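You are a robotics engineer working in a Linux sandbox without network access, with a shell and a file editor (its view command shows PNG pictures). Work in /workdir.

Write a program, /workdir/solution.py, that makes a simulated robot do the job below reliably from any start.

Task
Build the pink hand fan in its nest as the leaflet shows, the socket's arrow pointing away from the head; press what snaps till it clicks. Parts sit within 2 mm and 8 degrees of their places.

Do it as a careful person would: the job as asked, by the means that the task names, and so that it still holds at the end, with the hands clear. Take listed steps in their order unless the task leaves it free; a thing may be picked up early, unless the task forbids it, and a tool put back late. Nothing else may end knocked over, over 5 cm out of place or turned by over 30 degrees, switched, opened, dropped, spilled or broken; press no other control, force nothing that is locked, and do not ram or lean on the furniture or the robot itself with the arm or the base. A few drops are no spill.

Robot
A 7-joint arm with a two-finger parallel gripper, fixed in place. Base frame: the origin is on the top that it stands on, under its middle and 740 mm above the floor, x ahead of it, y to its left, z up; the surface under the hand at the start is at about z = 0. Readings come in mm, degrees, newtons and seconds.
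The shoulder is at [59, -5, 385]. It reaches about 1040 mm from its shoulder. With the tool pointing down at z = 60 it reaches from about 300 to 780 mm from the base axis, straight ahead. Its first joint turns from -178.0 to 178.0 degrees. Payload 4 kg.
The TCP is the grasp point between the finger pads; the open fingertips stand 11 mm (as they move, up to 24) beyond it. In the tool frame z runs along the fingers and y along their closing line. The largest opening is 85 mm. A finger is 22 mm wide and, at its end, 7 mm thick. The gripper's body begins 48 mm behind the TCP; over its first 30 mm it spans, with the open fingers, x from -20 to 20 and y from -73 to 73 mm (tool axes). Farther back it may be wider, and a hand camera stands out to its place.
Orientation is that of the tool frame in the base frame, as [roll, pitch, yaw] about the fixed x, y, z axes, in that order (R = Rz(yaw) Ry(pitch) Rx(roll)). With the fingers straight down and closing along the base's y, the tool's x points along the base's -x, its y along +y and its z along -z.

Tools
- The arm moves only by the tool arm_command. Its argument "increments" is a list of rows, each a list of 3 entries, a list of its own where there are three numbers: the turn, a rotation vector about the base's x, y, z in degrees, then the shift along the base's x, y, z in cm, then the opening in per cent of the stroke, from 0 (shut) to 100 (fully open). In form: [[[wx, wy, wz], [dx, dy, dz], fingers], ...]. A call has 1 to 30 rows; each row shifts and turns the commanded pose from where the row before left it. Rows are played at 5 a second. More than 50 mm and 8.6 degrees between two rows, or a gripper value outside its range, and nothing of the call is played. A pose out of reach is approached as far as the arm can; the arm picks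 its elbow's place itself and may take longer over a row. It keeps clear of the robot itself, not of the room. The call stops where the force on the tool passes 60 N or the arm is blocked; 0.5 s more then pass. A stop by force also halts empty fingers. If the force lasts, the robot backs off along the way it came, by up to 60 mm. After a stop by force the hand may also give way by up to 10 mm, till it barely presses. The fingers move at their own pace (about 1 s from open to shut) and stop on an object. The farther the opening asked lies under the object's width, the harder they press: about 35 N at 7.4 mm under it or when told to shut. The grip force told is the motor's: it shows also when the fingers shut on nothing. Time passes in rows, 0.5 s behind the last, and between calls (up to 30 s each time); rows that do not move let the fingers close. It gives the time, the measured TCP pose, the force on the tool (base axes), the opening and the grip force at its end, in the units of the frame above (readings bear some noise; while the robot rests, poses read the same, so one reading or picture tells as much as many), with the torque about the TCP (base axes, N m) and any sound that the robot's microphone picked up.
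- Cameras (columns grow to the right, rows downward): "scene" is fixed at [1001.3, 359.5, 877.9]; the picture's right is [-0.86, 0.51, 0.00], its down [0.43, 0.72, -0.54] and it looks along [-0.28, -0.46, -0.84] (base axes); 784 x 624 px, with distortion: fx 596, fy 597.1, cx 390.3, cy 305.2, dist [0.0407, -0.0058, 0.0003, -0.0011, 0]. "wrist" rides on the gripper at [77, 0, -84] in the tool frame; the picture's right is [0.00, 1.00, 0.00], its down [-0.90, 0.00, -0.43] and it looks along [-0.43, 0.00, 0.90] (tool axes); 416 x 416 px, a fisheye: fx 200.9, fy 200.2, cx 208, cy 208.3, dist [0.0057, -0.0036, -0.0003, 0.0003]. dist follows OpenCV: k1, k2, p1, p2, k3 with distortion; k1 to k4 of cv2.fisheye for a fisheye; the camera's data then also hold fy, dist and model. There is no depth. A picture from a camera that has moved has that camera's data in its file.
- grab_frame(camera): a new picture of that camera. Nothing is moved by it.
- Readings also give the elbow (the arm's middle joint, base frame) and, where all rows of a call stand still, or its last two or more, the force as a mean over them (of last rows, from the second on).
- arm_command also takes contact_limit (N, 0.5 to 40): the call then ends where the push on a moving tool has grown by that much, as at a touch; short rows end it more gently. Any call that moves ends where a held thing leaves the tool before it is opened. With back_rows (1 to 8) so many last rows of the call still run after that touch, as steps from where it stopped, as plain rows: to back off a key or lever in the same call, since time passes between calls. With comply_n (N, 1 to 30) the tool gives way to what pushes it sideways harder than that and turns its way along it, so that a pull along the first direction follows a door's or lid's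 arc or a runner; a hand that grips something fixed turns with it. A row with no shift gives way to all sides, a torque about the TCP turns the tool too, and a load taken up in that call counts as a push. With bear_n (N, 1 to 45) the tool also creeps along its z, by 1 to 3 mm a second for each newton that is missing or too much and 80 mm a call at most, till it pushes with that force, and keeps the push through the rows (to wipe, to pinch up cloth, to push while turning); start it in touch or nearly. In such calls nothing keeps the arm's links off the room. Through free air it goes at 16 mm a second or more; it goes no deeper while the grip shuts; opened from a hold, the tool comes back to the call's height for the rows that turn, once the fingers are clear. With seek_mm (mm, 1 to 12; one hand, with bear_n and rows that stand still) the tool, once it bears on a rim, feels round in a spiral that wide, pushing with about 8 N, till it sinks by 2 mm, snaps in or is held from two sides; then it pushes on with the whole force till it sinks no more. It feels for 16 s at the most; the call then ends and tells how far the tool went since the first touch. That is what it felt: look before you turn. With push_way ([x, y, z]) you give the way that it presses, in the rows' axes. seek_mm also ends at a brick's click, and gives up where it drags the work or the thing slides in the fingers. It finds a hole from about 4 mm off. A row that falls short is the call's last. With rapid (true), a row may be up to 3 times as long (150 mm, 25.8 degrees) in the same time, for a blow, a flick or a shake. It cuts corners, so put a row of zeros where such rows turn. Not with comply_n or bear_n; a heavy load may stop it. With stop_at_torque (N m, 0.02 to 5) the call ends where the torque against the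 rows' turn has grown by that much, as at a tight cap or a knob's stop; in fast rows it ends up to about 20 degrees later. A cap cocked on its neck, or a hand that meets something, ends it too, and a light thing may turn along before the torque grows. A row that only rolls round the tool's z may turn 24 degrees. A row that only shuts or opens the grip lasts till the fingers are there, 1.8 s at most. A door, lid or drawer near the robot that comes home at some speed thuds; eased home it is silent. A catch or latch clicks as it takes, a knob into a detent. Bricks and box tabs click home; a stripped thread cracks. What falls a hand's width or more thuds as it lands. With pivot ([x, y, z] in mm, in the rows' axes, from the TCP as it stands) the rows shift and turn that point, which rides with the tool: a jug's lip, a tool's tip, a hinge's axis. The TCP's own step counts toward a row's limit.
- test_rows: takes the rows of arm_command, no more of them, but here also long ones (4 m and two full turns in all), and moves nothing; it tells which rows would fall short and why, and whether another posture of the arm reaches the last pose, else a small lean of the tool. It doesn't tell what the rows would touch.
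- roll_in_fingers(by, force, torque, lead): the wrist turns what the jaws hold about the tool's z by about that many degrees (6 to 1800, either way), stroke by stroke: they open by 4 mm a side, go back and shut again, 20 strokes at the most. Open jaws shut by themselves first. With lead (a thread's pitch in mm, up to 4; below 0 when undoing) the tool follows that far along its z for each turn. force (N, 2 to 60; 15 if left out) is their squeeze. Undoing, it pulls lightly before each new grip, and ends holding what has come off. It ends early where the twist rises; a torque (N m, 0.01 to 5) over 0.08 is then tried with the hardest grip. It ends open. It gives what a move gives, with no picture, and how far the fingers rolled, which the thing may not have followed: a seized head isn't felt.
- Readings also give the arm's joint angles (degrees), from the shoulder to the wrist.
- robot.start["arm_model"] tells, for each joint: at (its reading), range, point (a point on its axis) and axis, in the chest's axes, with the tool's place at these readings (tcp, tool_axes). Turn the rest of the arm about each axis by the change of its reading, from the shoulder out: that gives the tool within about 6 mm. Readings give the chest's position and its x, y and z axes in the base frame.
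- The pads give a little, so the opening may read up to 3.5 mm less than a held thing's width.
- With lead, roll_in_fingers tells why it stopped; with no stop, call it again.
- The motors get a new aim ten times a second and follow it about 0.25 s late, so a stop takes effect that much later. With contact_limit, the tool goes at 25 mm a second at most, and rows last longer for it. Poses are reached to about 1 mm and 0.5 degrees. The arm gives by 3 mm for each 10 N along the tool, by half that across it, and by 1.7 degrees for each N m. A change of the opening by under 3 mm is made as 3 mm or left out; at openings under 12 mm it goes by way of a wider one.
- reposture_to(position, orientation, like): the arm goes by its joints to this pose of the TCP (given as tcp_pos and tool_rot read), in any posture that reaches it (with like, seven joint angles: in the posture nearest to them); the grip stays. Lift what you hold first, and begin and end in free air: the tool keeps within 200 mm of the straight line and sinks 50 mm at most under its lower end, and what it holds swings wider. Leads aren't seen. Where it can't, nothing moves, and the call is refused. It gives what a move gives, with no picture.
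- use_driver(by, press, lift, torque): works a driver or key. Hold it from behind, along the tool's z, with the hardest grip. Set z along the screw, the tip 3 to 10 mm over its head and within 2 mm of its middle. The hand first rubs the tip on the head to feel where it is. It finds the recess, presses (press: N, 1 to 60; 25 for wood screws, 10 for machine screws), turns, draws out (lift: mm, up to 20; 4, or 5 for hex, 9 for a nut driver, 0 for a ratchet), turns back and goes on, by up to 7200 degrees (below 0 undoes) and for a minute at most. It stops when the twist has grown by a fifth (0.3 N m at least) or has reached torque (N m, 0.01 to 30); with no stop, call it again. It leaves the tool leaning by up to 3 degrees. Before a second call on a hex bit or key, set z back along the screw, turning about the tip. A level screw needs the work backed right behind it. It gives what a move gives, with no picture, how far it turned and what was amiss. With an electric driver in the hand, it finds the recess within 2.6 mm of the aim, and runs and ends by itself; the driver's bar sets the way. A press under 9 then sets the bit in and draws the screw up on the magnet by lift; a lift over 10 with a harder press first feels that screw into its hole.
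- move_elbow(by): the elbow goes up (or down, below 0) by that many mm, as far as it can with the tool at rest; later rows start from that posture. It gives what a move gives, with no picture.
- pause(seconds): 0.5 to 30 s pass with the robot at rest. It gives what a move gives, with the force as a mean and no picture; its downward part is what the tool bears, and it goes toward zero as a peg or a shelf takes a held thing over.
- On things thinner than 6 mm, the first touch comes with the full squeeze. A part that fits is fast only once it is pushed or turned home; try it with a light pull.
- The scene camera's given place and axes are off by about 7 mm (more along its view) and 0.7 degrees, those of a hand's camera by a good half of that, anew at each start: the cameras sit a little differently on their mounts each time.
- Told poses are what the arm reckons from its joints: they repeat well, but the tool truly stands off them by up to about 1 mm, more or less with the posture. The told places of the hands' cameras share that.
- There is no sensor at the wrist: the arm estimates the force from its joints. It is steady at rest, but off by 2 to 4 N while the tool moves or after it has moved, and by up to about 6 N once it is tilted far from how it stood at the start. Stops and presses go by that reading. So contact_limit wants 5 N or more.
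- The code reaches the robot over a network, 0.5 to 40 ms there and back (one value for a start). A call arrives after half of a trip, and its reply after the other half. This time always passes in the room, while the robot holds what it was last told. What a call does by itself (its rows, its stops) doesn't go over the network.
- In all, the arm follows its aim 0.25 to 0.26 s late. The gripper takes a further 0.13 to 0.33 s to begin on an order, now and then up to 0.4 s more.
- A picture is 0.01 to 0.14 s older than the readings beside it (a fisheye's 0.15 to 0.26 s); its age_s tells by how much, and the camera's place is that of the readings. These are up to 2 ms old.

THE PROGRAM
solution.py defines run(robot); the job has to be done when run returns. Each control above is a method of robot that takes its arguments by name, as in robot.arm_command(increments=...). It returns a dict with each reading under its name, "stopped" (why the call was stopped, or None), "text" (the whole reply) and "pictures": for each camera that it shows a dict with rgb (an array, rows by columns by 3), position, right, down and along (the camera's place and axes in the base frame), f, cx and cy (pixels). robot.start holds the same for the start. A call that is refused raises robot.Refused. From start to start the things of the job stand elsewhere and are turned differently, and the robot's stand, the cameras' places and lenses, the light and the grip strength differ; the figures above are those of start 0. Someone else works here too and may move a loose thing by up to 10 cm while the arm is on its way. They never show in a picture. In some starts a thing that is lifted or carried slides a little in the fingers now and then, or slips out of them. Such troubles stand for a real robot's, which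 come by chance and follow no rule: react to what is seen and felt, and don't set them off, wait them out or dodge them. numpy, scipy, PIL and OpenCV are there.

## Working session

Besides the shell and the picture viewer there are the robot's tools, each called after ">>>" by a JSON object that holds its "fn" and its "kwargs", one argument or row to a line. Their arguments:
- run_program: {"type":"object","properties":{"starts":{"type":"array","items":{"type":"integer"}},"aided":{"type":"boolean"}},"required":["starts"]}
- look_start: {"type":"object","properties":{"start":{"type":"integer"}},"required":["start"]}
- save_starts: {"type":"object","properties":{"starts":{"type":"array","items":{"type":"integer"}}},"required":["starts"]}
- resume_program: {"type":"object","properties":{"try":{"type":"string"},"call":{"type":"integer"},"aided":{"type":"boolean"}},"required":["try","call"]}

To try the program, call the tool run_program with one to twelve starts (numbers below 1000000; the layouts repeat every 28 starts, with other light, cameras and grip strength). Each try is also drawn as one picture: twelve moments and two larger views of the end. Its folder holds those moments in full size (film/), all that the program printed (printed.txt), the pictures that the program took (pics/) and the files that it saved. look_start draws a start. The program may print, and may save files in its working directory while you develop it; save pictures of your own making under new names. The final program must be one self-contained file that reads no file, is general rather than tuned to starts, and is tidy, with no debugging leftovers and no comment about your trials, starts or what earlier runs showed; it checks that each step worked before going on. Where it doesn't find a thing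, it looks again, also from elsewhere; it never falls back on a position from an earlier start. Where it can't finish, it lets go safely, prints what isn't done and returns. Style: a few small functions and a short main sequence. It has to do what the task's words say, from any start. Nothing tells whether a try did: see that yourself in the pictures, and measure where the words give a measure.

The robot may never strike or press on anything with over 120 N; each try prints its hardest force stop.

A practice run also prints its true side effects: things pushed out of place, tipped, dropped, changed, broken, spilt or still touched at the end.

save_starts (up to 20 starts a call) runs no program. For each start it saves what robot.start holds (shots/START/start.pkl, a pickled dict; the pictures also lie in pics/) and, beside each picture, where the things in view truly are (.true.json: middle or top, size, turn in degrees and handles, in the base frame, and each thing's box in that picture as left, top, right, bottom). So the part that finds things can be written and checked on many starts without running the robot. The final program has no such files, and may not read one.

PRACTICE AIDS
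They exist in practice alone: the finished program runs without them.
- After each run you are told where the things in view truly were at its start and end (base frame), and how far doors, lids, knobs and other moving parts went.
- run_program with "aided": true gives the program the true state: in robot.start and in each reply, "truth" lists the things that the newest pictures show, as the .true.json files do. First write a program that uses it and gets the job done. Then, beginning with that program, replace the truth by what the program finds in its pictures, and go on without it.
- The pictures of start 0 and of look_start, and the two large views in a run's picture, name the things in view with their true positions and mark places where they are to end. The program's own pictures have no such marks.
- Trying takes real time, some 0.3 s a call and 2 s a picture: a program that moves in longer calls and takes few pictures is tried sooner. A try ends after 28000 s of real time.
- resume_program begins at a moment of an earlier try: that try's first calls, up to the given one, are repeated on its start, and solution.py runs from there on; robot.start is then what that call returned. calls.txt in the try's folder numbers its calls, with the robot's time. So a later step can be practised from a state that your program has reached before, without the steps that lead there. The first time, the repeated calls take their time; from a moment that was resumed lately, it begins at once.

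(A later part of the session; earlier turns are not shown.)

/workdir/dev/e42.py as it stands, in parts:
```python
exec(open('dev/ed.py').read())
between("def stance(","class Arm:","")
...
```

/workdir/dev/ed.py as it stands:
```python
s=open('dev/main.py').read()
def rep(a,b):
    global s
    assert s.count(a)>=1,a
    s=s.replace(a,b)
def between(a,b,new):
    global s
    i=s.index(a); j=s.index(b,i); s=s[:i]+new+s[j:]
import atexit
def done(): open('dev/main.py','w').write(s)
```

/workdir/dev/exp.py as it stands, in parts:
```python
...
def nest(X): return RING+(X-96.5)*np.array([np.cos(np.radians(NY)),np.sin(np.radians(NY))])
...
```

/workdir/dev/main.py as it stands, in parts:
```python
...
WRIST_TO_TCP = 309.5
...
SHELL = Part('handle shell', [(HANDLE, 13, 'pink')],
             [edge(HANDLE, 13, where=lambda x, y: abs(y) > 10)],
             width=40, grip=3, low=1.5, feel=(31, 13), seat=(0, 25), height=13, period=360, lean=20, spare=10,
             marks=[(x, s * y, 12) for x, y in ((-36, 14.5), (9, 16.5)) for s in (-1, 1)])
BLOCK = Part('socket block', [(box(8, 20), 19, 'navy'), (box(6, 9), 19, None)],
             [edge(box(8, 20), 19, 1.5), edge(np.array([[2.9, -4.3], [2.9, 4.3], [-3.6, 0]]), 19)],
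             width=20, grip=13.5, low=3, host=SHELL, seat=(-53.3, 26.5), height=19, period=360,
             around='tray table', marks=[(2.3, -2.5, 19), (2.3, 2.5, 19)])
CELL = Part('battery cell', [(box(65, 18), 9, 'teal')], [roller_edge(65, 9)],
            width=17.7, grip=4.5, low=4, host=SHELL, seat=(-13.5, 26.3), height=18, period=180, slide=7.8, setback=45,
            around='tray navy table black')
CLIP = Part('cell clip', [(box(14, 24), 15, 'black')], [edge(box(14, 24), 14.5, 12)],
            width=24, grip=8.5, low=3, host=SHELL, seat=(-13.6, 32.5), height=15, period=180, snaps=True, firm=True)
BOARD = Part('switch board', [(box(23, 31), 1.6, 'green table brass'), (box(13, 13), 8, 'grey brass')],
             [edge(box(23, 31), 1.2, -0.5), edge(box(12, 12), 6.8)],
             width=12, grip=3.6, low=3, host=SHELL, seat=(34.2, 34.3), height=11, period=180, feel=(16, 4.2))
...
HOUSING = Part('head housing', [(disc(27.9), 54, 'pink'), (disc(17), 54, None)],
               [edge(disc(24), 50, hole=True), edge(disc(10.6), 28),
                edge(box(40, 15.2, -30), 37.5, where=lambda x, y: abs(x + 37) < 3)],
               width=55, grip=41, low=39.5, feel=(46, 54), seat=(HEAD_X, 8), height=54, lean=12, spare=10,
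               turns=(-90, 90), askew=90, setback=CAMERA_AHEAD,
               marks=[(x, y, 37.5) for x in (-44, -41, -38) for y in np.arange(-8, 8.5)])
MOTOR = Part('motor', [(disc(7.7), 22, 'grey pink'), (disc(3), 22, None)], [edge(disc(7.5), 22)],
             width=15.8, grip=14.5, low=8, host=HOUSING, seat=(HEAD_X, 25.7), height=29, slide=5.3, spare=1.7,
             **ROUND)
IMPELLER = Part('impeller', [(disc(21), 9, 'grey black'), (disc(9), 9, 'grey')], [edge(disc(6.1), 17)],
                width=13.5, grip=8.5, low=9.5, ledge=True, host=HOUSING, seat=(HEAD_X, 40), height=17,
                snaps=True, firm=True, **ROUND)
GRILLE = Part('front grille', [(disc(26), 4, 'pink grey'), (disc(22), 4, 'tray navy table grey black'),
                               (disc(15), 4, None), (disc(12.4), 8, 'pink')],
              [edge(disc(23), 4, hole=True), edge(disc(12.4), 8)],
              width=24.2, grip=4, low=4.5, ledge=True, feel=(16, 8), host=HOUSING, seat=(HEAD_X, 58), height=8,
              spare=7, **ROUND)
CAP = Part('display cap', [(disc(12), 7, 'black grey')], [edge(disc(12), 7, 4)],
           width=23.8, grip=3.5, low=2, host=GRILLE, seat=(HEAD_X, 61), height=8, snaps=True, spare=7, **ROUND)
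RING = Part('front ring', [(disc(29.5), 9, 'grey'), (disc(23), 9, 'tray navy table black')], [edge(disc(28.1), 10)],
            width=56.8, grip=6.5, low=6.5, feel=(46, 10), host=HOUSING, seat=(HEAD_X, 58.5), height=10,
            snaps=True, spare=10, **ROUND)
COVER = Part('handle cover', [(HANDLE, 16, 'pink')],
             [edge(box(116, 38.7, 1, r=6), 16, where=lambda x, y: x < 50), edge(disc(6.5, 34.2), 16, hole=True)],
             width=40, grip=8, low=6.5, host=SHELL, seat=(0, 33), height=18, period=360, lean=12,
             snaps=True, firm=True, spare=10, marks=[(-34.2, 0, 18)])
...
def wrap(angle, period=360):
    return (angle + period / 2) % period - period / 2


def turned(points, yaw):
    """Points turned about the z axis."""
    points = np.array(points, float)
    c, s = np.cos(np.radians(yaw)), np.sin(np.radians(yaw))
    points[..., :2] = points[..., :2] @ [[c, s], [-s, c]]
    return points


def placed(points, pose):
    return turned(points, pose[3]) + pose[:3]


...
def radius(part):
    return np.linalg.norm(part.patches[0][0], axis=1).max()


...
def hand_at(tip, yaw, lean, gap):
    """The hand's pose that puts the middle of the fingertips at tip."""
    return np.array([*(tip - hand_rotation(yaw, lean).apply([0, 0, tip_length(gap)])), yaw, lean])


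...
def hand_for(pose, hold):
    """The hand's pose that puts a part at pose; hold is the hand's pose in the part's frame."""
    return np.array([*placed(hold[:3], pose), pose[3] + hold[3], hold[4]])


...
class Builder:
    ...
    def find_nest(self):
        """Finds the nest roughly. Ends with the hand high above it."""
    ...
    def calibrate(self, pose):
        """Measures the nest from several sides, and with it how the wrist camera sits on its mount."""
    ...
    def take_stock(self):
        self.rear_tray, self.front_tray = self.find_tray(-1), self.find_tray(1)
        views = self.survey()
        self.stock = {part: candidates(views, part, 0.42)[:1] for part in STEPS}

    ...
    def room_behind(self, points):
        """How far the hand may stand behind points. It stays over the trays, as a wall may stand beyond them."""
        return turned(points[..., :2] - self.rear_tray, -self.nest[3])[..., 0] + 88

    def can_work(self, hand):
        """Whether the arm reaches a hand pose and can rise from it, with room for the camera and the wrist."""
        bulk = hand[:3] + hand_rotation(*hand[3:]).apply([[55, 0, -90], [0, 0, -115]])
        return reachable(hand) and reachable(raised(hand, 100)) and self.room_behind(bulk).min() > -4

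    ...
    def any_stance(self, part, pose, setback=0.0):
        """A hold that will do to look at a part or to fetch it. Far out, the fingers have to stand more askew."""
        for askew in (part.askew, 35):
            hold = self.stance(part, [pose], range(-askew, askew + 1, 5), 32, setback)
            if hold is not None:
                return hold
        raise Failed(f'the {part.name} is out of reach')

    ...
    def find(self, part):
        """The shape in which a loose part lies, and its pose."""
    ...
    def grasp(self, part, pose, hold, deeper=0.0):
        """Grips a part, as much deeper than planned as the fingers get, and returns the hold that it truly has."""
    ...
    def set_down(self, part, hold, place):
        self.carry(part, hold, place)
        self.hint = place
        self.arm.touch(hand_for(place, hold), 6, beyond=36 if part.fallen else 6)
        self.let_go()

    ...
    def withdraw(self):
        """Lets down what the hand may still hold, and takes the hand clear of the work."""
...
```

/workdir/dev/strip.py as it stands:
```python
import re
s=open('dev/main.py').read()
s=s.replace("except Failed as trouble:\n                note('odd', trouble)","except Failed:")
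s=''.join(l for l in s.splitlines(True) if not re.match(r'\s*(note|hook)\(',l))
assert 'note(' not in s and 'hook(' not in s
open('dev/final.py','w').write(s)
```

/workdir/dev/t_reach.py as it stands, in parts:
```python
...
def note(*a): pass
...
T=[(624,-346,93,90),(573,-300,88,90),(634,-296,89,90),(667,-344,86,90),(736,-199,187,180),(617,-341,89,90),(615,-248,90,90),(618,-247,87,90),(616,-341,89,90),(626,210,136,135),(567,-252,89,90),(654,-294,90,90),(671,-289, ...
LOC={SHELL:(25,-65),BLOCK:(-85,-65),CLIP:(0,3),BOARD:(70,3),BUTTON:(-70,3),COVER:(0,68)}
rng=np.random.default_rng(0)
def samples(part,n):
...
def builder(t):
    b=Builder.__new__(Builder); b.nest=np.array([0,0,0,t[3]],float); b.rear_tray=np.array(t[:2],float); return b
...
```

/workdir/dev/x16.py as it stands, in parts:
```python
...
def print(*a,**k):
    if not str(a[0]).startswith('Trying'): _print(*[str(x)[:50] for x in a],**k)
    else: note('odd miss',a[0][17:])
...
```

```bash
cd /workdir && python3 dev/summ.py 089 | cut -c1-140; cat > dev/x21.py <<'E'

_NAMES={SHELL:'ribbed handle shell',BLOCK:'charging socket block',CELL:'fan battery cell',CLIP:'cell clip',BOARD:'switch board',COVER:'handle cover'}
def _truth(b,name):
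    for l in b.robot.log[::-1]:
        if l[0]!='note':
            t=l[3].get('truth') or []; t=t['things'] if isinstance(t,dict) else t
            for x in t:
                if x['name']==name: return np.array([*x['centre'],x['yaw'],x.get('tilt',0)],float)
def _run(robot):
    b=Builder(robot); arm=b.arm; b.calibrate(b.find_nest()); b.take_stock()
    for part in (SHELL,BLOCK,CLIP,BOARD,COVER):
        for turn in (-25,35):
            try:
                b.hint=None; b.upsets=0; b.lie=b.nest[3]
                shape,pose=b.find(part); lean=-28 if turn<0 else 28
                if part is BLOCK: lean=abs(lean)
                h=max(part.grip,part.low+11*np.sin(np.radians(28)))
                hold=hand_at([0,0,h],turn,lean,part.width)
                if not b.can_work(hand_for(pose,hold)): hold=hand_at([0,0,h],turn,-lean,part.width)
                hold=b.grasp(part,pose,hold); g=arm.reading['finger_gap']
                b.set_down(part,hold,pose-[0,0,0,turn])
                note('odd OK',part.name,turn,hold[4],g,_truth(b,_NAMES[part])-[*pose,0])
            except Failed as t: note('odd MISS',part.name,turn,t,_truth(b,_NAMES[part])-[*pose,0])
    b.withdraw()
E
cat dev/main.py dev/dbg.py dev/x21.py > solution.py
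cat > dev/t_reach2.py <<'E'
import sys; sys.argv=sys.argv[:1]
src=open('dev/t_reach.py').read().split("if __name__")[0]; exec(src)
F=[(711,199,94),(619,263,66),(625,260,102),(640,172,116),(224,-265,204),(607,191,89),(651,283,112),(589,287,85),(679,185,96),(333,635,122),(629,267,76),(692,214,112),(701,264,99),(654,300,72),(709,205,76),(700,197,108),(708,262,94),(693,125,98),(663,156,60),(648,274,118),(713,295,63),(607,215,99),(620,215,63),(701,296,83),(647,259,90),(566,148,85),(688,172,100),(638,209,113)]
LF={HOUSING:(-32,-65),MOTOR:(62,-80),GRILLE:(-45,65),IMPELLER:(49,-15),CAP:(-43,0),RING:(45,68)}
def check(b,part,pose):
    b.lie=b.nest[3]; room=b.room_behind(pose)
    guess=np.array([*pose[:2],4,b.lie+wrap(pose[3]-b.lie,180)*bool(part.period)])
    r=[0,0,0]
    for k,(p,sb) in enumerate(((guess,np.clip(room,0,part.setback)),(pose,0))):
        try: h=b.any_stance(part,p,sb); r[2]=abs(wrap(h[3],180))>part.askew
        except Failed: r[k]=1
    return r
for part in LOC:
    R=np.array([check(builder(t),part,p) for t,p in samples(part,600)]); print(part.name,(100*R.mean(0)).round(2),flush=True)
for part in LF:
    R=[]
    while len(R)<300:
        i=rng.integers(28); l=np.array(LF[part])+turned([rng.uniform(30,100),0],rng.uniform(0,360))
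        if (abs(l)+radius(part)>[121,111]).any(): continue
        pose=np.array([*placed([*l,0],np.array([F[i][0],F[i][1],4,F[i][2]],float)),F[i][2]+rng.uniform(-30,30)])
        R.append(check(builder(T[i]),part,pose))
    print(part.name,(100*np.mean(R,0)).round(2),flush=True)
E
python3 dev/t_reach2.py
```

```text
== runs/089_start264 grasps 3 cpu 23 done

handle shell [0.   0.   1.17]
socket block [0.33 0.33 2.5 ]
cell clip [0.  0.  0.5]
switch board [0. 0. 0.]
button cap [0. 0. 0.]
handle cover [0. 0. 0.]
head housing [0. 0. 0.]
motor [0. 0. 0.]
front grille [0. 0. 0.]
impeller [0. 0. 0.]
display cap [0. 0. 0.]
front ring [0. 0. 0.]
```

>>> {"fn": "run_program", "kwargs": {
  "starts": [10,7],
  "aided": true
}}

```text
start 10: the program ran to its end; ended at 237 s after 119 calls; force stops 0; side effects: none; picture: runs/090_start10/film.png
truly, at the start (base frame, mm): ribbed handle shell middle [633.0, -228.0, 11.0], turned 89.0 degrees; charging socket block middle [630.0, -338.0, 14.0], turned 89.0 degrees; fan battery cell middle [465.0, -28.0, 9.0], turned 83.0 degrees; switch board middle [566.0, -182.0, 10.0], turned 89.0 degrees; head housing middle [684.0, 220.0, 31.0], turned 76.0 degrees; small motor middle [721.0, 308.0, 19.0], turned 76.0 degrees; front grille middle [555.0, 239.0, 8.0], turned 76.0 degrees; cell clip middle [564.0, -252.0, 11.0], turned 89.0 degrees; button cap middle [563.0, -322.0, 10.0], turned 89.0 degrees; loose impeller middle [655.0, 311.0, 12.0], turned 76.0 degrees; display cap middle [618.0, 225.0, 8.0], turned 76.0 degrees; front ring middle [574.0, 327.0, 9.0], turned 76.0 degrees; handle cover middle [499.0, -250.0, 13.0], turned 89.0 degrees; hand fan leaflet middle [304.0, 24.0, 133.0], turned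 84.0 degrees; head parts tray middle [629.0, 267.0, 7.0], turned 76.0 degrees; handle parts tray middle [567.0, -252.0, 7.0], turned 89.0 degrees
truly, at the end (base frame, mm): ribbed handle shell middle [633.0, -227.0, 11.0], turned 83.0 degrees; charging socket block middle [632.0, -338.0, 14.0], turned 79.0 degrees; fan battery cell middle [465.0, -28.0, 9.0], turned 83.0 degrees; switch board middle [547.0, -196.0, 10.0], turned 91.0 degrees; head housing middle [684.0, 220.0, 31.0], turned 76.0 degrees; small motor middle [721.0, 308.0, 19.0], turned 76.0 degrees; front grille middle [555.0, 239.0, 8.0], turned 76.0 degrees; cell clip middle [566.0, -251.0, 11.0], turned 53.0 degrees; button cap middle [563.0, -322.0, 10.0], turned 89.0 degrees; loose impeller middle [655.0, 311.0, 12.0], turned 76.0 degrees; display cap middle [618.0, 225.0, 8.0], turned 76.0 degrees; front ring middle [574.0, 327.0, 9.0], turned 76.0 degrees; handle cover middle [500.0, -251.0, 13.0], turned 79.0 degrees; handle parts tray middle [567.0, -252.0, 7.0], turned 89.0 degrees; hand fan leaflet middle [304.0, 24.0, 133.0], turned 84.0 degrees

start 7: the program ran to its end; ended at 246 s after 115 calls; force stops 0; side effects: none; picture: runs/090_start7/film.png
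truly, at the start (base frame, mm): ribbed handle shell middle [684.0, -225.0, 11.0], turned 87.0 degrees; charging socket block middle [678.0, -335.0, 14.0], turned 87.0 degrees; fan battery cell middle [530.0, 88.0, 9.0], turned 58.0 degrees; switch board middle [618.0, -177.0, 10.0], turned 87.0 degrees; head housing middle [651.0, 249.0, 31.0], turned 85.0 degrees; small motor middle [675.0, 342.0, 19.0], turned 85.0 degrees; front grille middle [520.0, 249.0, 8.0], turned 85.0 degrees; cell clip middle [615.0, -247.0, 11.0], turned 87.0 degrees; button cap middle [611.0, -316.0, 10.0], turned 87.0 degrees; loose impeller middle [609.0, 335.0, 12.0], turned 85.0 degrees; display cap middle [585.0, 244.0, 8.0], turned 85.0 degrees; front ring middle [526.0, 338.0, 9.0], turned 85.0 degrees; handle cover middle [550.0, -243.0, 13.0], turned 87.0 degrees; hand fan leaflet middle [355.0, -91.0, 133.0], turned 96.0 degrees; handle parts tray middle [618.0, -247.0, 7.0], turned 87.0 degrees
truly, at the end (base frame, mm): ribbed handle shell middle [679.0, -225.0, 11.0], turned 84.0 degrees; charging socket block middle [686.0, -350.0, 8.0], turned -80.0 degrees; fan battery cell middle [530.0, 88.0, 9.0], turned 58.0 degrees; switch board middle [621.0, -173.0, 10.0], turned 89.0 degrees; head housing middle [651.0, 249.0, 31.0], turned 85.0 degrees; small motor middle [675.0, 342.0, 19.0], turned 85.0 degrees; front grille middle [520.0, 249.0, 8.0], turned 85.0 degrees; cell clip middle [611.0, -247.0, 11.0], turned 52.0 degrees; button cap middle [609.0, -317.0, 10.0], turned 88.0 degrees; loose impeller middle [609.0, 335.0, 12.0], turned 85.0 degrees; display cap middle [585.0, 244.0, 8.0], turned 85.0 degrees; front ring middle [526.0, 338.0, 9.0], turned 85.0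 degrees; handle cover middle [548.0, -245.0, 13.0], turned 81.0 degrees; handle parts tray middle [614.0, -247.0, 7.0], turned 88.0 degrees; hand fan leaflet middle [355.0, -91.0, 133.0], turned 96.0 degrees
```

```bash
cd /workdir && python3 dev/summ.py 090 30 | cut -c1-150
```

```text
== runs/090_start10 grasps 9 cpu 31 
   26 STOP stopped in row 9: the arm was blocked; the commanded pose is now the measured one
   26 odd MISS handle shell -25 the hand did not get to the handle shell [-0.10 0.01 7.00 0.08 0.00]
   31 grasp handle shell [0.79 -0.83 4.20] 43.20 [2.10 -0.10 7.00]
   36 odd OK handle shell 35 28.00 43.20 [-0.19 0.70 7.00 -5.86 0.00]
   46 odd OK socket block -25 28.00 21.60 [0.16 -0.30 10.00 24.56 0.00]
   56 odd OK socket block 35 28.00 20.90 [0.31 -0.20 10.00 -34.79 0.00]
   59 STOP stopped in row 8: the arm was blocked; the commanded pose is now the measured one
   59 odd MISS cell clip -25 the hand did not get to the cell clip [-0.54 -1.15 7.00 0.35 0.00]
   69 odd OK cell clip 35 28.00 27.60 [1.58 0.05 7.00 -36.95 0.00]
   74 grasp switch board [0.66 -0.22 1.72] 0.00 [-1.40 -1.10 3.60]
   74 odd grasp switch board [0.66 -0.22 1.72] 0.00
   75 odd MISS switch board -25 the switch board could not be gripped [4.89 1.43 6.00 7.00 0.00]
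   101 odd strays switch board [571.4 -175.9 4.00 90.17 15.95 26.01]
   104 odd grasp switch board [0.21 -0.57 0.12] 0.00
   105 odd MISS switch board 35 the switch board could not be gripped [-24.43 -20.13 6.00 0.83 0.00]
   108 STOP stopped in row 8: the arm was blocked (forearm on something outside); the commanded pose is now the measured one
   108 odd MISS handle cover -25 the hand did not get to the handle cover [-0.54 0.07 9.00 0.01 0.00]
   113 grasp handle cover [-0.23 -0.28 4.30] 42.70 [0.90 1.80 9.30]
   118 odd OK handle cover 35 28.00 42.70 [0.27 -1.06 9.00 -9.96 0.00]
== runs/090_start7 grasps 10 cpu 32 
   26 STOP stopped in row 8: the arm was blocked; the commanded pose is now the measured one
   26 odd MISS handle shell -25 the hand did not get to the handle shell [1.18 0.61 7.00 0.03 0.00]
   31 grasp handle shell [1.05 -1.29 5.10] 41.10 [-0.80 -0.20 4.80]
   36 odd OK handle shell 35 28.00 41.10 [-0.54 0.63 7.00 -3.92 0.00]
   46 odd OK socket block -25 28.00 21.60 [0.38 1.54 10.00 25.71 0.00]
   51 STOP stopped in row 2: the held thing left the tool; the commanded pose is now the measured one
   51 odd grasp socket block [0.30 -0.22 -0.12] 0.00
   52 odd MISS socket block 35 the socket block could not be gripped [12.53 -16.33 4.00 -247.4 90.00]
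   55 STOP stopped in row 7: the arm was blocked (forearm on something outside); the commanded pose is now the measured one
   55 odd MISS cell clip -25 the hand did not get to the cell clip [1.50 -0.06 7.00 -0.63 0.00]
   65 odd OK cell clip 35 28.00 27.50 [0.69 -0.10 7.00 -35.28 0.00]
   70 odd grasp switch board [0.20 -0.80 0.72] 0.00
   71 odd MISS switch board -25 the switch board could not be gripped [3.54 3.04 6.00 5.94 0.00]
   97 odd strays switch board [620.0 -170.2 4.00 90.13 15.96 27.01]
   100 odd grasp switch board [-0.15 0.25 0.42] 0.00
   101 odd MISS switch board 35 the switch board could not be gripped [4.02 -2.82 6.00 -2.13 0.00]
   104 STOP stopped in row 8: the arm was blocked; the commanded pose is now the measured one
   104 odd MISS handle cover -25 the hand did not get to the handle cover [1.02 0.46 9.00 0.06 0.00]
   109 grasp handle cover [1.30 -0.26 3.80] 41.70 [0.00 1.00 6.60]
   114 odd OK handle cover 35 28.00 41.70 [-0.58 -1.43 9.00 -5.88 0.00]
```

```bash
cd /workdir && python3 - <<'E'
exec(open('dev/ed.py').read())
rep("[[55, 0, -90], [0, 0, -115]]","[[55, 0, -90], [0, 0, -115], [0, 0, -WRIST_TO_TCP]]")
done()
E
cat > dev/t_reach3.py <<'E'
import sys; sys.argv=sys.argv[:1]
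src=open('dev/t_reach2.py').read().split("for part in LOC:")[0]; exec(src)
for part in LOC:
    R=[];L=[]
    for t,p in samples(part,800):
        b=builder(t); R.append(check(b,part,p))
        try: L.append(abs(b.any_stance(part,p)[4]))
        except Failed: pass
    L=np.array(L); print(part.name,(100*np.mean(R,0)).round(2),'lean>0,12,20,26',[(100*(L>k).mean()).round(1) for k in (0,12,20,26)],flush=True)
# unmoved parts: same holds as before?
for part in LOC:
    out=[]
    for t in T:
        pose=np.array([*placed([*LOC[part],0],np.array([t[0],t[1],4,t[2]],float)),t[2]]); out.append(builder(t).any_stance(part,pose)[3:].astype(int).tolist())
    print(part.name,[o for o in out if any(o)])
E
python3 dev/t_reach3.py
```

```text
handle shell [0. 0. 1.] lean>0,12,20,26 [np.float64(20.1), np.float64(7.4), np.float64(3.4), np.float64(1.0)]
socket block [0.   0.   3.25] lean>0,12,20,26 [np.float64(47.0), np.float64(16.2), np.float64(8.8), np.float64(4.0)]
cell clip [0.   0.   0.38] lean>0,12,20,26 [np.float64(9.9), np.float64(3.9), np.float64(1.1), np.float64(0.2)]
switch board [0. 0. 0.] lean>0,12,20,26 [np.float64(3.2), np.float64(0.2), np.float64(0.0), np.float64(0.0)]
button cap [0. 0. 0.] lean>0,12,20,26 [np.float64(40.1), np.float64(2.4), np.float64(0.0), np.float64(0.0)]
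handle cover [0. 0. 0.] lean>0,12,20,26 [np.float64(3.1), np.float64(0.5), np.float64(0.1), np.float64(0.0)]
handle shell [[0, 14], [0, 8], [0, 12], [0, 2], [0, 16], [0, 6]]
socket block [[0, 14], [0, 8], [5, 28], [0, 8], [0, 12], [0, 12], [0, 16], [0, 30], [0, 4], [5, 26], [0, 20], [5, 30], [0, 26], [0, 4], [0, 2], [0, 18], [0, 12]]
cell clip []
switch board []
button cap [[5, 2], [0, 10], [5, 4], [15, 6], [15, 4]]
handle cover [[0, 4]]
```

```bash
cd /workdir && cp dev/main.py dev/main_v15.py && python3 dev/strip.py && cp dev/final.py solution.py && cp solution.py dev/final_v15.py && awk 'length>120' solution.py; python3 -c "import solution; print('import ok')"; diff dev/final_v14.py solution.py
```

```text
import ok
917c917
<         bulk = hand[:3] + hand_rotation(*hand[3:]).apply([[55, 0, -90], [0, 0, -115]])
---
>         bulk = hand[:3] + hand_rotation(*hand[3:]).apply([[55, 0, -90], [0, 0, -115], [0, 0, -WRIST_TO_TCP]])
937,940c937,942
<         hold = self.stance(part, [pose], range(-part.askew, part.askew + 1, 5), 32, setback)
<         if hold is None:
<             raise Failed(f'the {part.name} is out of reach')
<         return hold
---
>         """A hold that will do to look at a part or to fetch it. Far out, the fingers have to stand more askew."""
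>         for askew in (part.askew, 35):
>             hold = self.stance(part, [pose], range(-askew, askew + 1, 5), 32, setback)
>             if hold is not None:
>                 return hold
>         raise Failed(f'the {part.name} is out of reach')
1014,1015c1016,1017
<         arm, hold, room = self.arm, raised(hold, self.level), part.room
<         hand = hand_for(pose, hold)
---
>         arm, hold = self.arm, raised(hold, self.level)
>         hand, room = hand_for(pose, hold), part.room + 0.8 * max(abs(wrap(hold[3], 180)) - part.askew, 0)
```

>>> {"fn": "run_program", "kwargs": {
  "starts": [266,267,268,269,270,271,272,273,274,283,291,292]
}}

```text
start 266: the program ran to its end; ended at 565 s after 321 calls; force stops 0; side effects: none; picture: runs/091_start266/film.png
truly, at the start (base frame, mm): ribbed handle shell middle [732.0, -326.0, 11.0], turned 90.0 degrees; charging socket block middle [731.0, -436.0, 14.0], turned 90.0 degrees; fan battery cell middle [612.0, -139.0, 12.0], turned 90.0 degrees; switch board middle [664.0, -280.0, 10.0], turned 90.0 degrees; head housing middle [763.0, 157.0, 31.0], turned 76.0 degrees; small motor middle [801.0, 245.0, 19.0], turned 76.0 degrees; front grille middle [634.0, 177.0, 8.0], turned 76.0 degrees; cell clip middle [664.0, -350.0, 11.0], turned 90.0 degrees; button cap middle [663.0, -420.0, 10.0], turned 90.0 degrees; loose impeller middle [735.0, 249.0, 12.0], turned 76.0 degrees; display cap middle [698.0, 163.0, 8.0], turned 76.0 degrees; front ring middle [654.0, 265.0, 9.0], turned 76.0 degrees; handle cover middle [599.0, -350.0, 13.0], turned 90.0 degrees; hand fan leaflet middle [398.0, -176.0, 133.0], turned 85.0 degrees; head parts tray middle [709.0, 205.0, 7.0],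 turned 76.0 degrees; boxed wrist strap middle [384.0, 246.0, 14.0], turned 90.0 degrees
truly, at the end (base frame, mm): ribbed handle shell middle [716.0, -113.0, 32.0], turned 90.0 degrees; head housing middle [716.0, -27.0, 35.0], turned 90.0 degrees; front grille middle [716.0, -17.0, 62.0], turned 90.0 degrees; button cap middle [716.0, -79.0, 47.0], turned 91.0 degrees; loose impeller middle [715.0, -17.0, 49.0], turned 90.0 degrees; display cap middle [716.0, -17.0, 65.0], turned 90.0 degrees; front ring middle [715.0, -17.0, 63.0], turned 91.0 degrees; handle cover middle [716.0, -113.0, 42.0], turned 90.0 degrees; handle parts tray middle [667.0, -350.0, 7.0], turned 90.0 degrees; hand fan leaflet middle [398.0, -176.0, 133.0], turned 85.0 degrees; head parts tray middle [709.0, 205.0, 7.0], turned 76.0 degrees
Trying again, as the switch board could not be gripped.
The fan is built.

start 267: the program ran to its end; ended at 517 s after 282 calls; force stops 0; side effects: none; picture: runs/091_start267/film.png
truly, at the start (base frame, mm): ribbed handle shell middle [708.0, -319.0, 11.0], turned 86.0 degrees; charging socket block middle [701.0, -428.0, 14.0], turned 86.0 degrees; fan battery cell middle [520.0, -33.0, 9.0], turned 77.0 degrees; switch board middle [644.0, -269.0, 10.0], turned 86.0 degrees; head housing middle [772.0, 187.0, 31.0], turned 108.0 degrees; small motor middle [756.0, 281.0, 19.0], turned 108.0 degrees; front grille middle [653.0, 134.0, 8.0], turned 108.0 degrees; cell clip middle [639.0, -339.0, 11.0], turned 86.0 degrees; button cap middle [634.0, -409.0, 10.0], turned 86.0 degrees; loose impeller middle [699.0, 249.0, 12.0], turned 108.0 degrees; display cap middle [714.0, 156.0, 8.0], turned 108.0 degrees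; front ring middle [621.0, 218.0, 9.0], turned 108.0 degrees; handle cover middle [574.0, -334.0, 13.0], turned 86.0 degrees; hand fan leaflet middle [376.0, -17.0, 133.0], turned 87.0 degrees; handle parts tray middle [642.0, -339.0, 7.0], turned 86.0 degrees
truly, at the end (base frame, mm): ribbed handle shell middle [665.0, -112.0, 32.0], turned 90.0 degrees; head housing middle [665.0, -26.0, 35.0], turned 89.0 degrees; front grille middle [665.0, -17.0, 62.0], turned 89.0 degrees; button cap middle [664.0, -78.0, 47.0], turned 89.0 degrees; loose impeller middle [665.0, -17.0, 49.0], turned 88.0 degrees; display cap middle [665.0, -17.0, 65.0], turned 88.0 degrees; front ring middle [665.0, -17.0, 63.0], turned 89.0 degrees; handle cover middle [665.0, -112.0, 42.0], turned 91.0 degrees; handle parts tray middle [642.0, -339.0, 7.0], turned 86.0 degrees; hand fan leaflet middle [376.0, -17.0, 133.0], turned 87.0 degrees; head parts tray middle [700.0, 197.0, 7.0], turned 108.0 degrees
The fan is built.

start 268: the program ran to its end; ended at 492 s after 281 calls; force stops 0; side effects: none; picture: runs/091_start268/film.png
truly, at the start (base frame, mm): ribbed handle shell middle [680.0, -223.0, 11.0], turned 90.0 degrees; charging socket block middle [680.0, -333.0, 14.0], turned 90.0 degrees; fan battery cell middle [585.0, 76.0, 9.0], turned 94.0 degrees; switch board middle [612.0, -178.0, 10.0], turned 90.0 degrees; head housing middle [775.0, 234.0, 31.0], turned 94.0 degrees; small motor middle [784.0, 329.0, 19.0], turned 94.0 degrees; front grille middle [646.0, 213.0, 8.0], turned 94.0 degrees; cell clip middle [612.0, -248.0, 11.0], turned 90.0 degrees; button cap middle [612.0, -318.0, 10.0], turned 90.0 degrees; loose impeller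 middle [720.0, 312.0, 12.0], turned 94.0 degrees; display cap middle [711.0, 219.0, 8.0], turned 94.0 degrees; front ring middle [637.0, 303.0, 9.0], turned 94.0 degrees; handle cover middle [547.0, -248.0, 13.0], turned 90.0 degrees; handle parts tray middle [615.0, -248.0, 7.0], turned 90.0 degrees; hand fan leaflet middle [371.0, 60.0, 133.0], turned 93.0 degrees
truly, at the end (base frame, mm): ribbed handle shell middle [665.0, -13.0, 32.0], turned 90.0 degrees; head housing middle [665.0, 74.0, 35.0], turned 90.0 degrees; front grille middle [666.0, 83.0, 62.0], turned 89.0 degrees; button cap middle [665.0, 21.0, 47.0], turned 90.0 degrees; loose impeller middle [665.0, 84.0, 49.0], turned 87.0 degrees; display cap middle [666.0, 83.0, 66.0], turned 89.0 degrees; front ring middle [665.0, 83.0, 63.0], turned 89.0 degrees; handle cover middle [665.0, -13.0, 42.0], turned 90.0 degrees; handle parts tray middle [615.0, -248.0, 7.0], turned 90.0 degrees; hand fan leaflet middle [371.0, 60.0, 133.0], turned 93.0 degrees; head parts tray middle [708.0, 262.0, 7.0], turned 94.0 degrees
The fan is built.

start 269: the program ran to its end; ended at 515 s after 293 calls; force stops 0; side effects: none; picture: runs/091_start269/film.png
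truly, at the start (base frame, mm): ribbed handle shell middle [722.0, -367.0, 11.0], turned 88.0 degrees; charging socket block middle [718.0, -477.0, 14.0], turned 88.0 degrees; fan battery cell middle [578.0, -142.0, 9.0], turned 69.0 degrees; switch board middle [656.0, -319.0, 10.0], turned 88.0 degrees; head housing middle [762.0, 103.0, 31.0], turned 98.0 degrees; small motor middle [763.0, 198.0, 19.0], turned 98.0 degrees; front grille middle [635.0, 71.0, 8.0], turned 98.0 degrees; cell clip middle [653.0, -389.0, 11.0], turned 88.0 degrees; button cap middle [650.0, -459.0, 10.0], turned 88.0 degrees; loose impeller middle [700.0, 176.0, 12.0], turned 98.0 degrees; display cap middle [699.0, 83.0, 8.0], turned 98.0 degrees; front ring middle [619.0, 160.0, 9.0], turned 98.0 degrees; handle cover middle [588.0, -386.0, 13.0], turned 88.0 degrees; hand fan leaflet middle [386.0, -88.0, 133.0], turned 87.0 degrees; handle parts tray middle [656.0, -389.0, 7.0], turned 88.0 degrees
truly, at the end (base frame, mm): ribbed handle shell middle [715.0, -163.0, 32.0], turned 90.0 degrees; head housing middle [715.0, -77.0, 35.0], turned 90.0 degrees; front grille middle [716.0, -68.0, 62.0], turned 90.0 degrees; button cap middle [714.0, -129.0, 47.0], turned 89.0 degrees; loose impeller middle [715.0, -67.0, 49.0], turned 89.0 degrees; display cap middle [716.0, -68.0, 65.0], turned 90.0 degrees; front ring middle [715.0, -67.0, 63.0], turned 90.0 degrees; handle cover middle [715.0, -163.0, 42.0], turned 90.0 degrees; handle parts tray middle [656.0, -389.0, 7.0], turned 88.0 degrees; hand fan leaflet middle [386.0, -88.0, 133.0], turned 87.0 degrees; head parts tray middle [693.0, 125.0, 7.0], turned 98.0 degrees
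The fan is built.

start 270: the program ran to its end; ended at 538 s after 305 calls; force stops 0; side effects: none; picture: runs/091_start270/film.png
truly, at the start (base frame, mm): ribbed handle shell middle [699.0, -370.0, 11.0], turned 92.0 degrees; charging socket block middle [703.0, -480.0, 14.0], turned 92.0 degrees; fan battery cell middle [568.0, -101.0, 9.0], turned 102.0 degrees; switch board middle [630.0, -327.0, 10.0], turned 92.0 degrees; head housing middle [703.0, 95.0, 31.0], turned 60.0 degrees; small motor middle [763.0, 170.0, 19.0], turned 60.0 degrees; front grille middle [584.0, 149.0, 8.0], turned 60.0 degrees; cell clip middle [632.0, -397.0, 11.0], turned 92.0 degrees; button cap middle [634.0, -467.0, 10.0], turned 92.0 degrees; loose impeller middle [700.0, 191.0, 12.0], turned 60.0 degrees; display cap middle [642.0, 118.0, 8.0], turned 60.0 degrees; front ring middle [626.0, 228.0, 9.0], turned 60.0 degrees; handle cover middle [567.0, -399.0, 13.0], turned 92.0 degrees; hand fan leaflet middle [363.0, -93.0, 133.0], turned 95.0 degrees; boxed wrist strap middle [334.0, 196.0, 14.0], turned 90.0 degrees; boxed wrist strap middle [336.0, 247.0, 14.0], turned 89.0 degrees
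truly, at the end (base frame, mm): ribbed handle shell middle [665.0, -163.0, 32.0], turned 90.0 degrees; head housing middle [665.0, -77.0, 35.0], turned 89.0 degrees; front grille middle [665.0, -68.0, 62.0], turned 89.0 degrees; button cap middle [665.0, -128.0, 47.0], turned 90.0 degrees; loose impeller middle [665.0, -67.0, 49.0], turned 89.0 degrees; display cap middle [665.0, -68.0, 65.0], turned 88.0 degrees; front ring middle [665.0, -67.0, 63.0], turned 87.0 degrees; handle cover middle [665.0, -163.0, 42.0], turned 90.0 degrees; handle parts tray middle [635.0, -397.0, 7.0], turned 92.0 degrees; hand fan leaflet middle [363.0, -93.0, 133.0], turned 95.0 degrees; head parts tray middle [663.0, 156.0, 7.0], turned 60.0 degrees
Trying again, as the front ring was lost on its way.
The fan is built.

start 271: the program ran to its end; ended at 455 s after 269 calls; force stops 0; side effects: none; picture: runs/091_start271/film.png
truly, at the start (base frame, mm): ribbed handle shell middle [702.0, -218.0, 11.0], turned 89.0 degrees; charging socket block middle [699.0, -328.0, 14.0], turned 89.0 degrees; fan battery cell middle [547.0, 69.0, 9.0], turned 100.0 degrees; switch board middle [635.0, -171.0, 10.0], turned 89.0 degrees; head housing middle [720.0, 276.0, 31.0], turned 118.0 degrees; small motor middle [689.0, 366.0, 19.0], turned 118.0 degrees; front grille middle [612.0, 203.0, 8.0], turned 118.0 degrees; cell clip middle [633.0, -241.0, 11.0], turned 89.0 degrees; button cap middle [631.0, -311.0, 10.0], turned 89.0 degrees; loose impeller middle [638.0, 324.0, 12.0], turned 118.0 degrees; display cap middle [668.0, 236.0, 8.0], turned 118.0 degrees; front ring middle [567.0, 282.0, 9.0], turned 118.0 degrees; handle cover middle [568.0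, -240.0, 13.0], turned 89.0 degrees; boxed wrist strap middle [334.0, 346.0, 14.0], turned 90.0 degrees; boxed wrist strap middle [263.0, 346.0, 14.0], turned 90.0 degrees; boxed wrist strap middle [336.0, 397.0, 14.0], turned 89.0 degrees
truly, at the end (base frame, mm): ribbed handle shell middle [666.0, -13.0, 32.0], turned 90.0 degrees; head housing middle [665.0, 74.0, 35.0], turned 90.0 degrees; front grille middle [666.0, 84.0, 62.0], turned 90.0 degrees; button cap middle [666.0, 21.0, 47.0], turned 91.0 degrees; loose impeller middle [665.0, 84.0, 49.0], turned 90.0 degrees; display cap middle [666.0, 84.0, 65.0], turned 90.0 degrees; front ring middle [665.0, 83.0, 63.0], turned 90.0 degrees; handle cover middle [666.0, -13.0, 42.0], turned 90.0 degrees; handle parts tray middle [636.0, -241.0, 7.0], turned 89.0 degrees; hand fan leaflet middle [367.0, -92.0, 133.0], turned 95.0 degrees; head parts tray middle [648.0, 274.0, 7.0], turned 118.0 degrees
The fan is built.

start 272: the program ran to its end; ended at 493 s after 283 calls; force stops 0; side effects: none; picture: runs/091_start272/film.png
truly, at the start (base frame, mm): ribbed handle shell middle [701.0, -218.0, 11.0], turned 87.0 degrees; charging socket block middle [696.0, -327.0, 14.0], turned 87.0 degrees; fan battery cell middle [541.0, 41.0, 9.0], turned 94.0 degrees; switch board middle [636.0, -169.0, 10.0], turned 87.0 degrees; head housing middle [757.0, 236.0, 31.0], turned 63.0 degrees; small motor middle [813.0, 314.0, 19.0], turned 63.0 degrees; front grille middle [635.0, 284.0, 8.0], turned 63.0 degrees; cell clip middle [632.0, -239.0, 11.0], turned 87.0 degrees; button cap middle [629.0, -309.0, 10.0], turned 87.0 degrees; loose impeller middle [749.0, 332.0, 12.0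], turned 63.0 degrees; display cap middle [694.0, 257.0, 8.0], turned 63.0 degrees; front ring middle [673.0, 366.0, 9.0], turned 63.0 degrees; handle cover middle [567.0, -236.0, 13.0], turned 87.0 degrees; hand fan leaflet middle [337.0, -45.0, 133.0], turned 91.0 degrees; handle parts tray middle [635.0, -239.0, 7.0], turned 87.0 degrees
truly, at the end (base frame, mm): ribbed handle shell middle [665.0, -13.0, 32.0], turned 90.0 degrees; head housing middle [665.0, 74.0, 35.0], turned 90.0 degrees; front grille middle [666.0, 84.0, 62.0], turned 89.0 degrees; button cap middle [665.0, 21.0, 47.0], turned 89.0 degrees; loose impeller middle [666.0, 84.0, 49.0], turned 90.0 degrees; display cap middle [666.0, 84.0, 65.0], turned 90.0 degrees; front ring middle [665.0, 83.0, 63.0], turned 90.0 degrees; handle cover middle [665.0, -13.0, 42.0], turned 90.0 degrees; handle parts tray middle [635.0, -239.0, 7.0], turned 87.0 degrees; hand fan leaflet middle [337.0, -45.0, 133.0], turned 91.0 degrees; head parts tray middle [713.0, 295.0, 7.0], turned 63.0 degrees
The fan is built.

start 273: the program ran to its end; ended at 469 s after 279 calls; force stops 0; side effects: none; picture: runs/091_start273/film.png
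truly, at the start (base frame, mm): ribbed handle shell middle [683.0, -271.0, 11.0], turned 91.0 degrees; charging socket block middle [685.0, -381.0, 14.0], turned 91.0 degrees; fan battery cell middle [560.0, -12.0, 9.0], turned 72.0 degrees; switch board middle [614.0, -228.0, 10.0], turned 91.0 degrees; head housing middle [676.0, 192.0, 31.0], turned 99.0 degrees; small motor middle [676.0, 288.0, 19.0], turned 99.0 degrees; front grille middle [550.0, 160.0, 8.0], turned 99.0 degrees; cell clip middle [616.0, -298.0, 11.0], turned 91.0 degrees; button cap middle [617.0, -368.0, 10.0], turned 91.0 degrees; loose impeller middle [614.0, 265.0, 12.0], turned 99.0 degrees; display cap middle [613.0, 172.0, 8.0], turned 99.0 degrees; front ring middle [533.0, 249.0, 9.0], turned 99.0 degrees; handle cover middle [551.0, -299.0, 13.0], turned 91.0 degrees; hand fan leaflet middle [368.0, -164.0, 133.0], turned 85.0 degrees; head parts tray middle [607.0, 215.0, 7.0], turned 99.0 degrees; handle parts tray middle [619.0, -297.0, 7.0], turned 91.0 degrees
truly, at the end (base frame, mm): ribbed handle shell middle [666.0, -63.0, 32.0], turned 90.0 degrees; head housing middle [665.0, 24.0, 35.0], turned 90.0 degrees; front grille middle [666.0, 34.0, 62.0], turned 90.0 degrees; button cap middle [666.0, -29.0, 47.0], turned 89.0 degrees; loose impeller middle [665.0, 34.0, 49.0], turned 89.0 degrees; display cap middle [666.0, 34.0, 65.0], turned 90.0 degrees; front ring middle [665.0, 34.0, 63.0], turned 89.0 degrees; handle cover middle [666.0, -63.0, 42.0], turned 90.0 degrees; handle parts tray middle [619.0, -297.0, 7.0], turned 91.0 degrees; hand fan leaflet middle [368.0, -164.0, 133.0], turned 85.0 degrees; head parts tray middle [607.0, 215.0, 7.0], turned 99.0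 degrees
Trying again, as the handle shell was no longer where it had been seen.
The fan is built.

start 274: the program ran to its end; ended at 451 s after 267 calls; force stops 0; side effects: none; picture: runs/091_start274/film.png
truly, at the start (base frame, mm): ribbed handle shell middle [628.0, -324.0, 11.0], turned 85.0 degrees; charging socket block middle [618.0, -433.0, 14.0], turned 85.0 degrees; fan battery cell middle [517.0, -23.0, 9.0], turned 79.0 degrees; switch board middle [564.0, -273.0, 10.0], turned 85.0 degrees; head housing middle [663.0, 156.0, 31.0], turned 63.0 degrees; small motor middle [719.0, 234.0, 19.0], turned 63.0 degrees; front grille middle [541.0, 204.0, 8.0], turned 63.0 degrees; cell clip middle [558.0, -342.0, 11.0], turned 85.0 degrees; button cap middle [551.0, -412.0, 10.0], turned 85.0 degrees; loose impeller middle [655.0, 252.0, 12.0], turned 63.0 degrees; display cap middle [600.0, 176.0, 8.0], turned 63.0 degrees; front ring middle [579.0, 286.0, 9.0], turned 63.0 degrees; handle cover middle [493.0, -336.0, 13.0], turned 85.0 degrees; hand fan leaflet middle [288.0, -92.0, 133.0], turned 93.0 degrees; handle parts tray middle [561.0, -343.0, 7.0], turned 85.0 degrees
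truly, at the end (base frame, mm): ribbed handle shell middle [615.0, -113.0, 32.0], turned 90.0 degrees; head housing middle [615.0, -27.0, 35.0], turned 90.0 degrees; front grille middle [616.0, -17.0, 62.0], turned 89.0 degrees; button cap middle [616.0, -79.0, 47.0], turned 89.0 degrees; loose impeller middle [615.0, -17.0, 49.0], turned 89.0 degrees; display cap middle [616.0, -17.0, 65.0], turned 89.0 degrees; front ring middle [615.0, -17.0, 63.0], turned 89.0 degrees; handle cover middle [615.0, -113.0, 42.0], turned 90.0 degrees; handle parts tray middle [561.0, -343.0, 7.0], turned 85.0 degrees; hand fan leaflet middle [288.0, -92.0, 133.0], turned 93.0 degrees; head parts tray middle [619.0, 215.0, 7.0], turned 63.0 degrees
The fan is built.

start 283: the program ran to its end; ended at 523 s after 298 calls; force stops 0; side effects: none; picture: runs/091_start283/film.png
truly, at the start (base frame, mm): ribbed handle shell middle [733.0, -323.0, 11.0], turned 86.0 degrees; charging socket block middle [726.0, -433.0, 14.0], turned 86.0 degrees; fan battery cell middle [569.0, -42.0, 9.0], turned 110.0 degrees; switch board middle [669.0, -273.0, 10.0], turned 86.0 degrees; head housing middle [713.0, 172.0, 31.0], turned 116.0 degrees; small motor middle [685.0, 263.0, 19.0], turned 116.0 degrees; front grille middle [602.0, 103.0, 8.0], turned 116.0 degrees; cell clip middle [664.0, -343.0, 11.0], turned 86.0 degrees; button cap middle [659.0, -413.0, 10.0], turned 86.0 degrees; loose impeller middle [632.0, 223.0, 12.0], turned 116.0 degrees; display cap middle [659.0, 134.0, 8.0], turned 116.0 degrees; front ring middle [560.0, 183.0, 9.0], turned 116.0 degrees; handle cover middle [599.0, -339.0, 13.0], turned 86.0 degrees; hand fan leaflet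 middle [421.0, -213.0, 133.0], turned 89.0 degrees; handle parts tray middle [667.0, -343.0, 7.0], turned 86.0 degrees
truly, at the end (base frame, mm): ribbed handle shell middle [716.0, -113.0, 32.0], turned 90.0 degrees; head housing middle [715.0, -27.0, 35.0], turned 90.0 degrees; front grille middle [716.0, -17.0, 62.0], turned 90.0 degrees; button cap middle [716.0, -79.0, 47.0], turned 89.0 degrees; loose impeller middle [715.0, -17.0, 49.0], turned 90.0 degrees; display cap middle [716.0, -17.0, 65.0], turned 90.0 degrees; front ring middle [715.0, -17.0, 63.0], turned 90.0 degrees; handle cover middle [716.0, -113.0, 42.0], turned 90.0 degrees; handle parts tray middle [667.0, -343.0, 7.0], turned 86.0 degrees; hand fan leaflet middle [421.0, -213.0, 133.0], turned 89.0 degrees; head parts tray middle [641.0, 172.0, 7.0], turned 116.0 degrees
The fan is built.

start 291: the program ran to its end; ended at 575 s after 316 calls; force stops 0; side effects: none; picture: runs/091_start291/film.png
truly, at the start (base frame, mm): ribbed handle shell middle [718.0, -269.0, 11.0], turned 90.0 degrees; charging socket block middle [719.0, -379.0, 14.0], turned 90.0 degrees; fan battery cell middle [559.0, 21.0, 9.0], turned 114.0 degrees; switch board middle [650.0, -224.0, 10.0], turned 90.0 degrees; head housing middle [765.0, 208.0, 31.0], turned 112.0 degrees; small motor middle [743.0, 301.0, 19.0], turned 112.0 degrees; front grille middle [649.0, 148.0, 8.0], turned 112.0 degrees; cell clip middle [650.0, -294.0, 11.0], turned 90.0 degrees; button cap middle [651.0, -364.0, 10.0], turned 90.0 degrees; loose impeller middle [688.0, 265.0, 12.0], turned 112.0 degrees; display cap middle [708.0, 174.0, 8.0], turned 112.0 degrees; front ring middle [612.0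, 230.0, 9.0], turned 112.0 degrees; handle cover middle [585.0, -294.0, 13.0], turned 90.0 degrees; boxed wrist strap middle [384.0, 296.0, 14.0], turned 90.0 degrees; boxed wrist strap middle [386.0, 347.0, 14.0], turned 89.0 degrees; boxed wrist strap middle [313.0, 296.0, 14.0], turned 90.0 degrees
truly, at the end (base frame, mm): ribbed handle shell middle [715.0, -63.0, 32.0], turned 90.0 degrees; head housing middle [715.0, 23.0, 35.0], turned 90.0 degrees; front grille middle [715.0, 33.0, 62.0], turned 120.0 degrees; button cap middle [715.0, -29.0, 47.0], turned 91.0 degrees; loose impeller middle [715.0, 33.0, 49.0], turned 89.0 degrees; display cap middle [715.0, 33.0, 65.0], turned 113.0 degrees; front ring middle [715.0, 33.0, 63.0], turned 112.0 degrees; handle cover middle [715.0, -63.0, 42.0], turned 90.0 degrees; handle parts tray middle [653.0, -294.0, 7.0], turned 90.0 degrees; hand fan leaflet middle [407.0, 41.0, 133.0], turned 88.0 degrees; head parts tray middle [692.0, 214.0, 7.0], turned 112.0 degrees
Trying again, as the front grille was lost on its way.
Trying again, as the handle cover stuck above its seat.
The fan is built.

start 292: the program ran to its end; ended at 486 s after 281 calls; force stops 0; side effects: none; picture: runs/091_start292/film.png
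truly, at the start (base frame, mm): ribbed handle shell middle [738.0, -272.0, 11.0], turned 83.0 degrees; charging socket block middle [726.0, -381.0, 14.0], turned 83.0 degrees; fan battery cell middle [564.0, -44.0, 9.0], turned 73.0 degrees; switch board middle [676.0, -219.0, 10.0], turned 83.0 degrees; head housing middle [771.0, 242.0, 31.0], turned 99.0 degrees; small motor middle [770.0, 338.0, 19.0], turned 99.0 degrees; front grille middle [644.0, 208.0, 8.0], turned 99.0 degrees; cell clip middle [668.0, -289.0, 11.0], turned 83.0 degrees; button cap middle [660.0, -358.0, 10.0], turned 83.0 degrees; loose impeller middle [708.0, 314.0, 12.0], turned 99.0 degrees; display cap middle [708.0, 221.0, 8.0], turned 99.0 degrees; front ring middle [627.0, 297.0, 9.0], turned 99.0 degrees; handle cover middle [603.0, -281.0, 13.0], turned 83.0 degrees; hand fan leaflet middle [414.0, -61.0, 133.0], turned 86.0 degrees; head parts tray middle [701.0, 264.0, 7.0], turned 99.0 degrees; boxed wrist strap middle [384.0, 296.0, 14.0], turned 90.0 degrees
truly, at the end (base frame, mm): ribbed handle shell middle [715.0, -63.0, 32.0], turned 90.0 degrees; head housing middle [715.0, 24.0, 35.0], turned 90.0 degrees; front grille middle [714.0, 33.0, 62.0], turned 90.0 degrees; button cap middle [715.0, -29.0, 47.0], turned 90.0 degrees; loose impeller middle [715.0, 34.0, 49.0], turned 90.0 degrees; display cap middle [714.0, 33.0, 65.0], turned 90.0 degrees; front ring middle [715.0, 34.0, 63.0], turned 90.0 degrees; handle cover middle [715.0, -63.0, 42.0], turned 90.0 degrees; handle parts tray middle [671.0, -289.0, 7.0], turned 83.0 degrees; hand fan leaflet middle [414.0, -61.0, 133.0], turned 86.0 degrees; head parts tray middle [701.0, 264.0, 7.0], turned 99.0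 degrees
The fan is built.
```

```bash
cd /workdir && cmp solution.py dev/final_v15.py && echo same && wc solution.py && python3 dev/inner2.py 091
```

```text
same
 1251  8227 64568 solution.py
```

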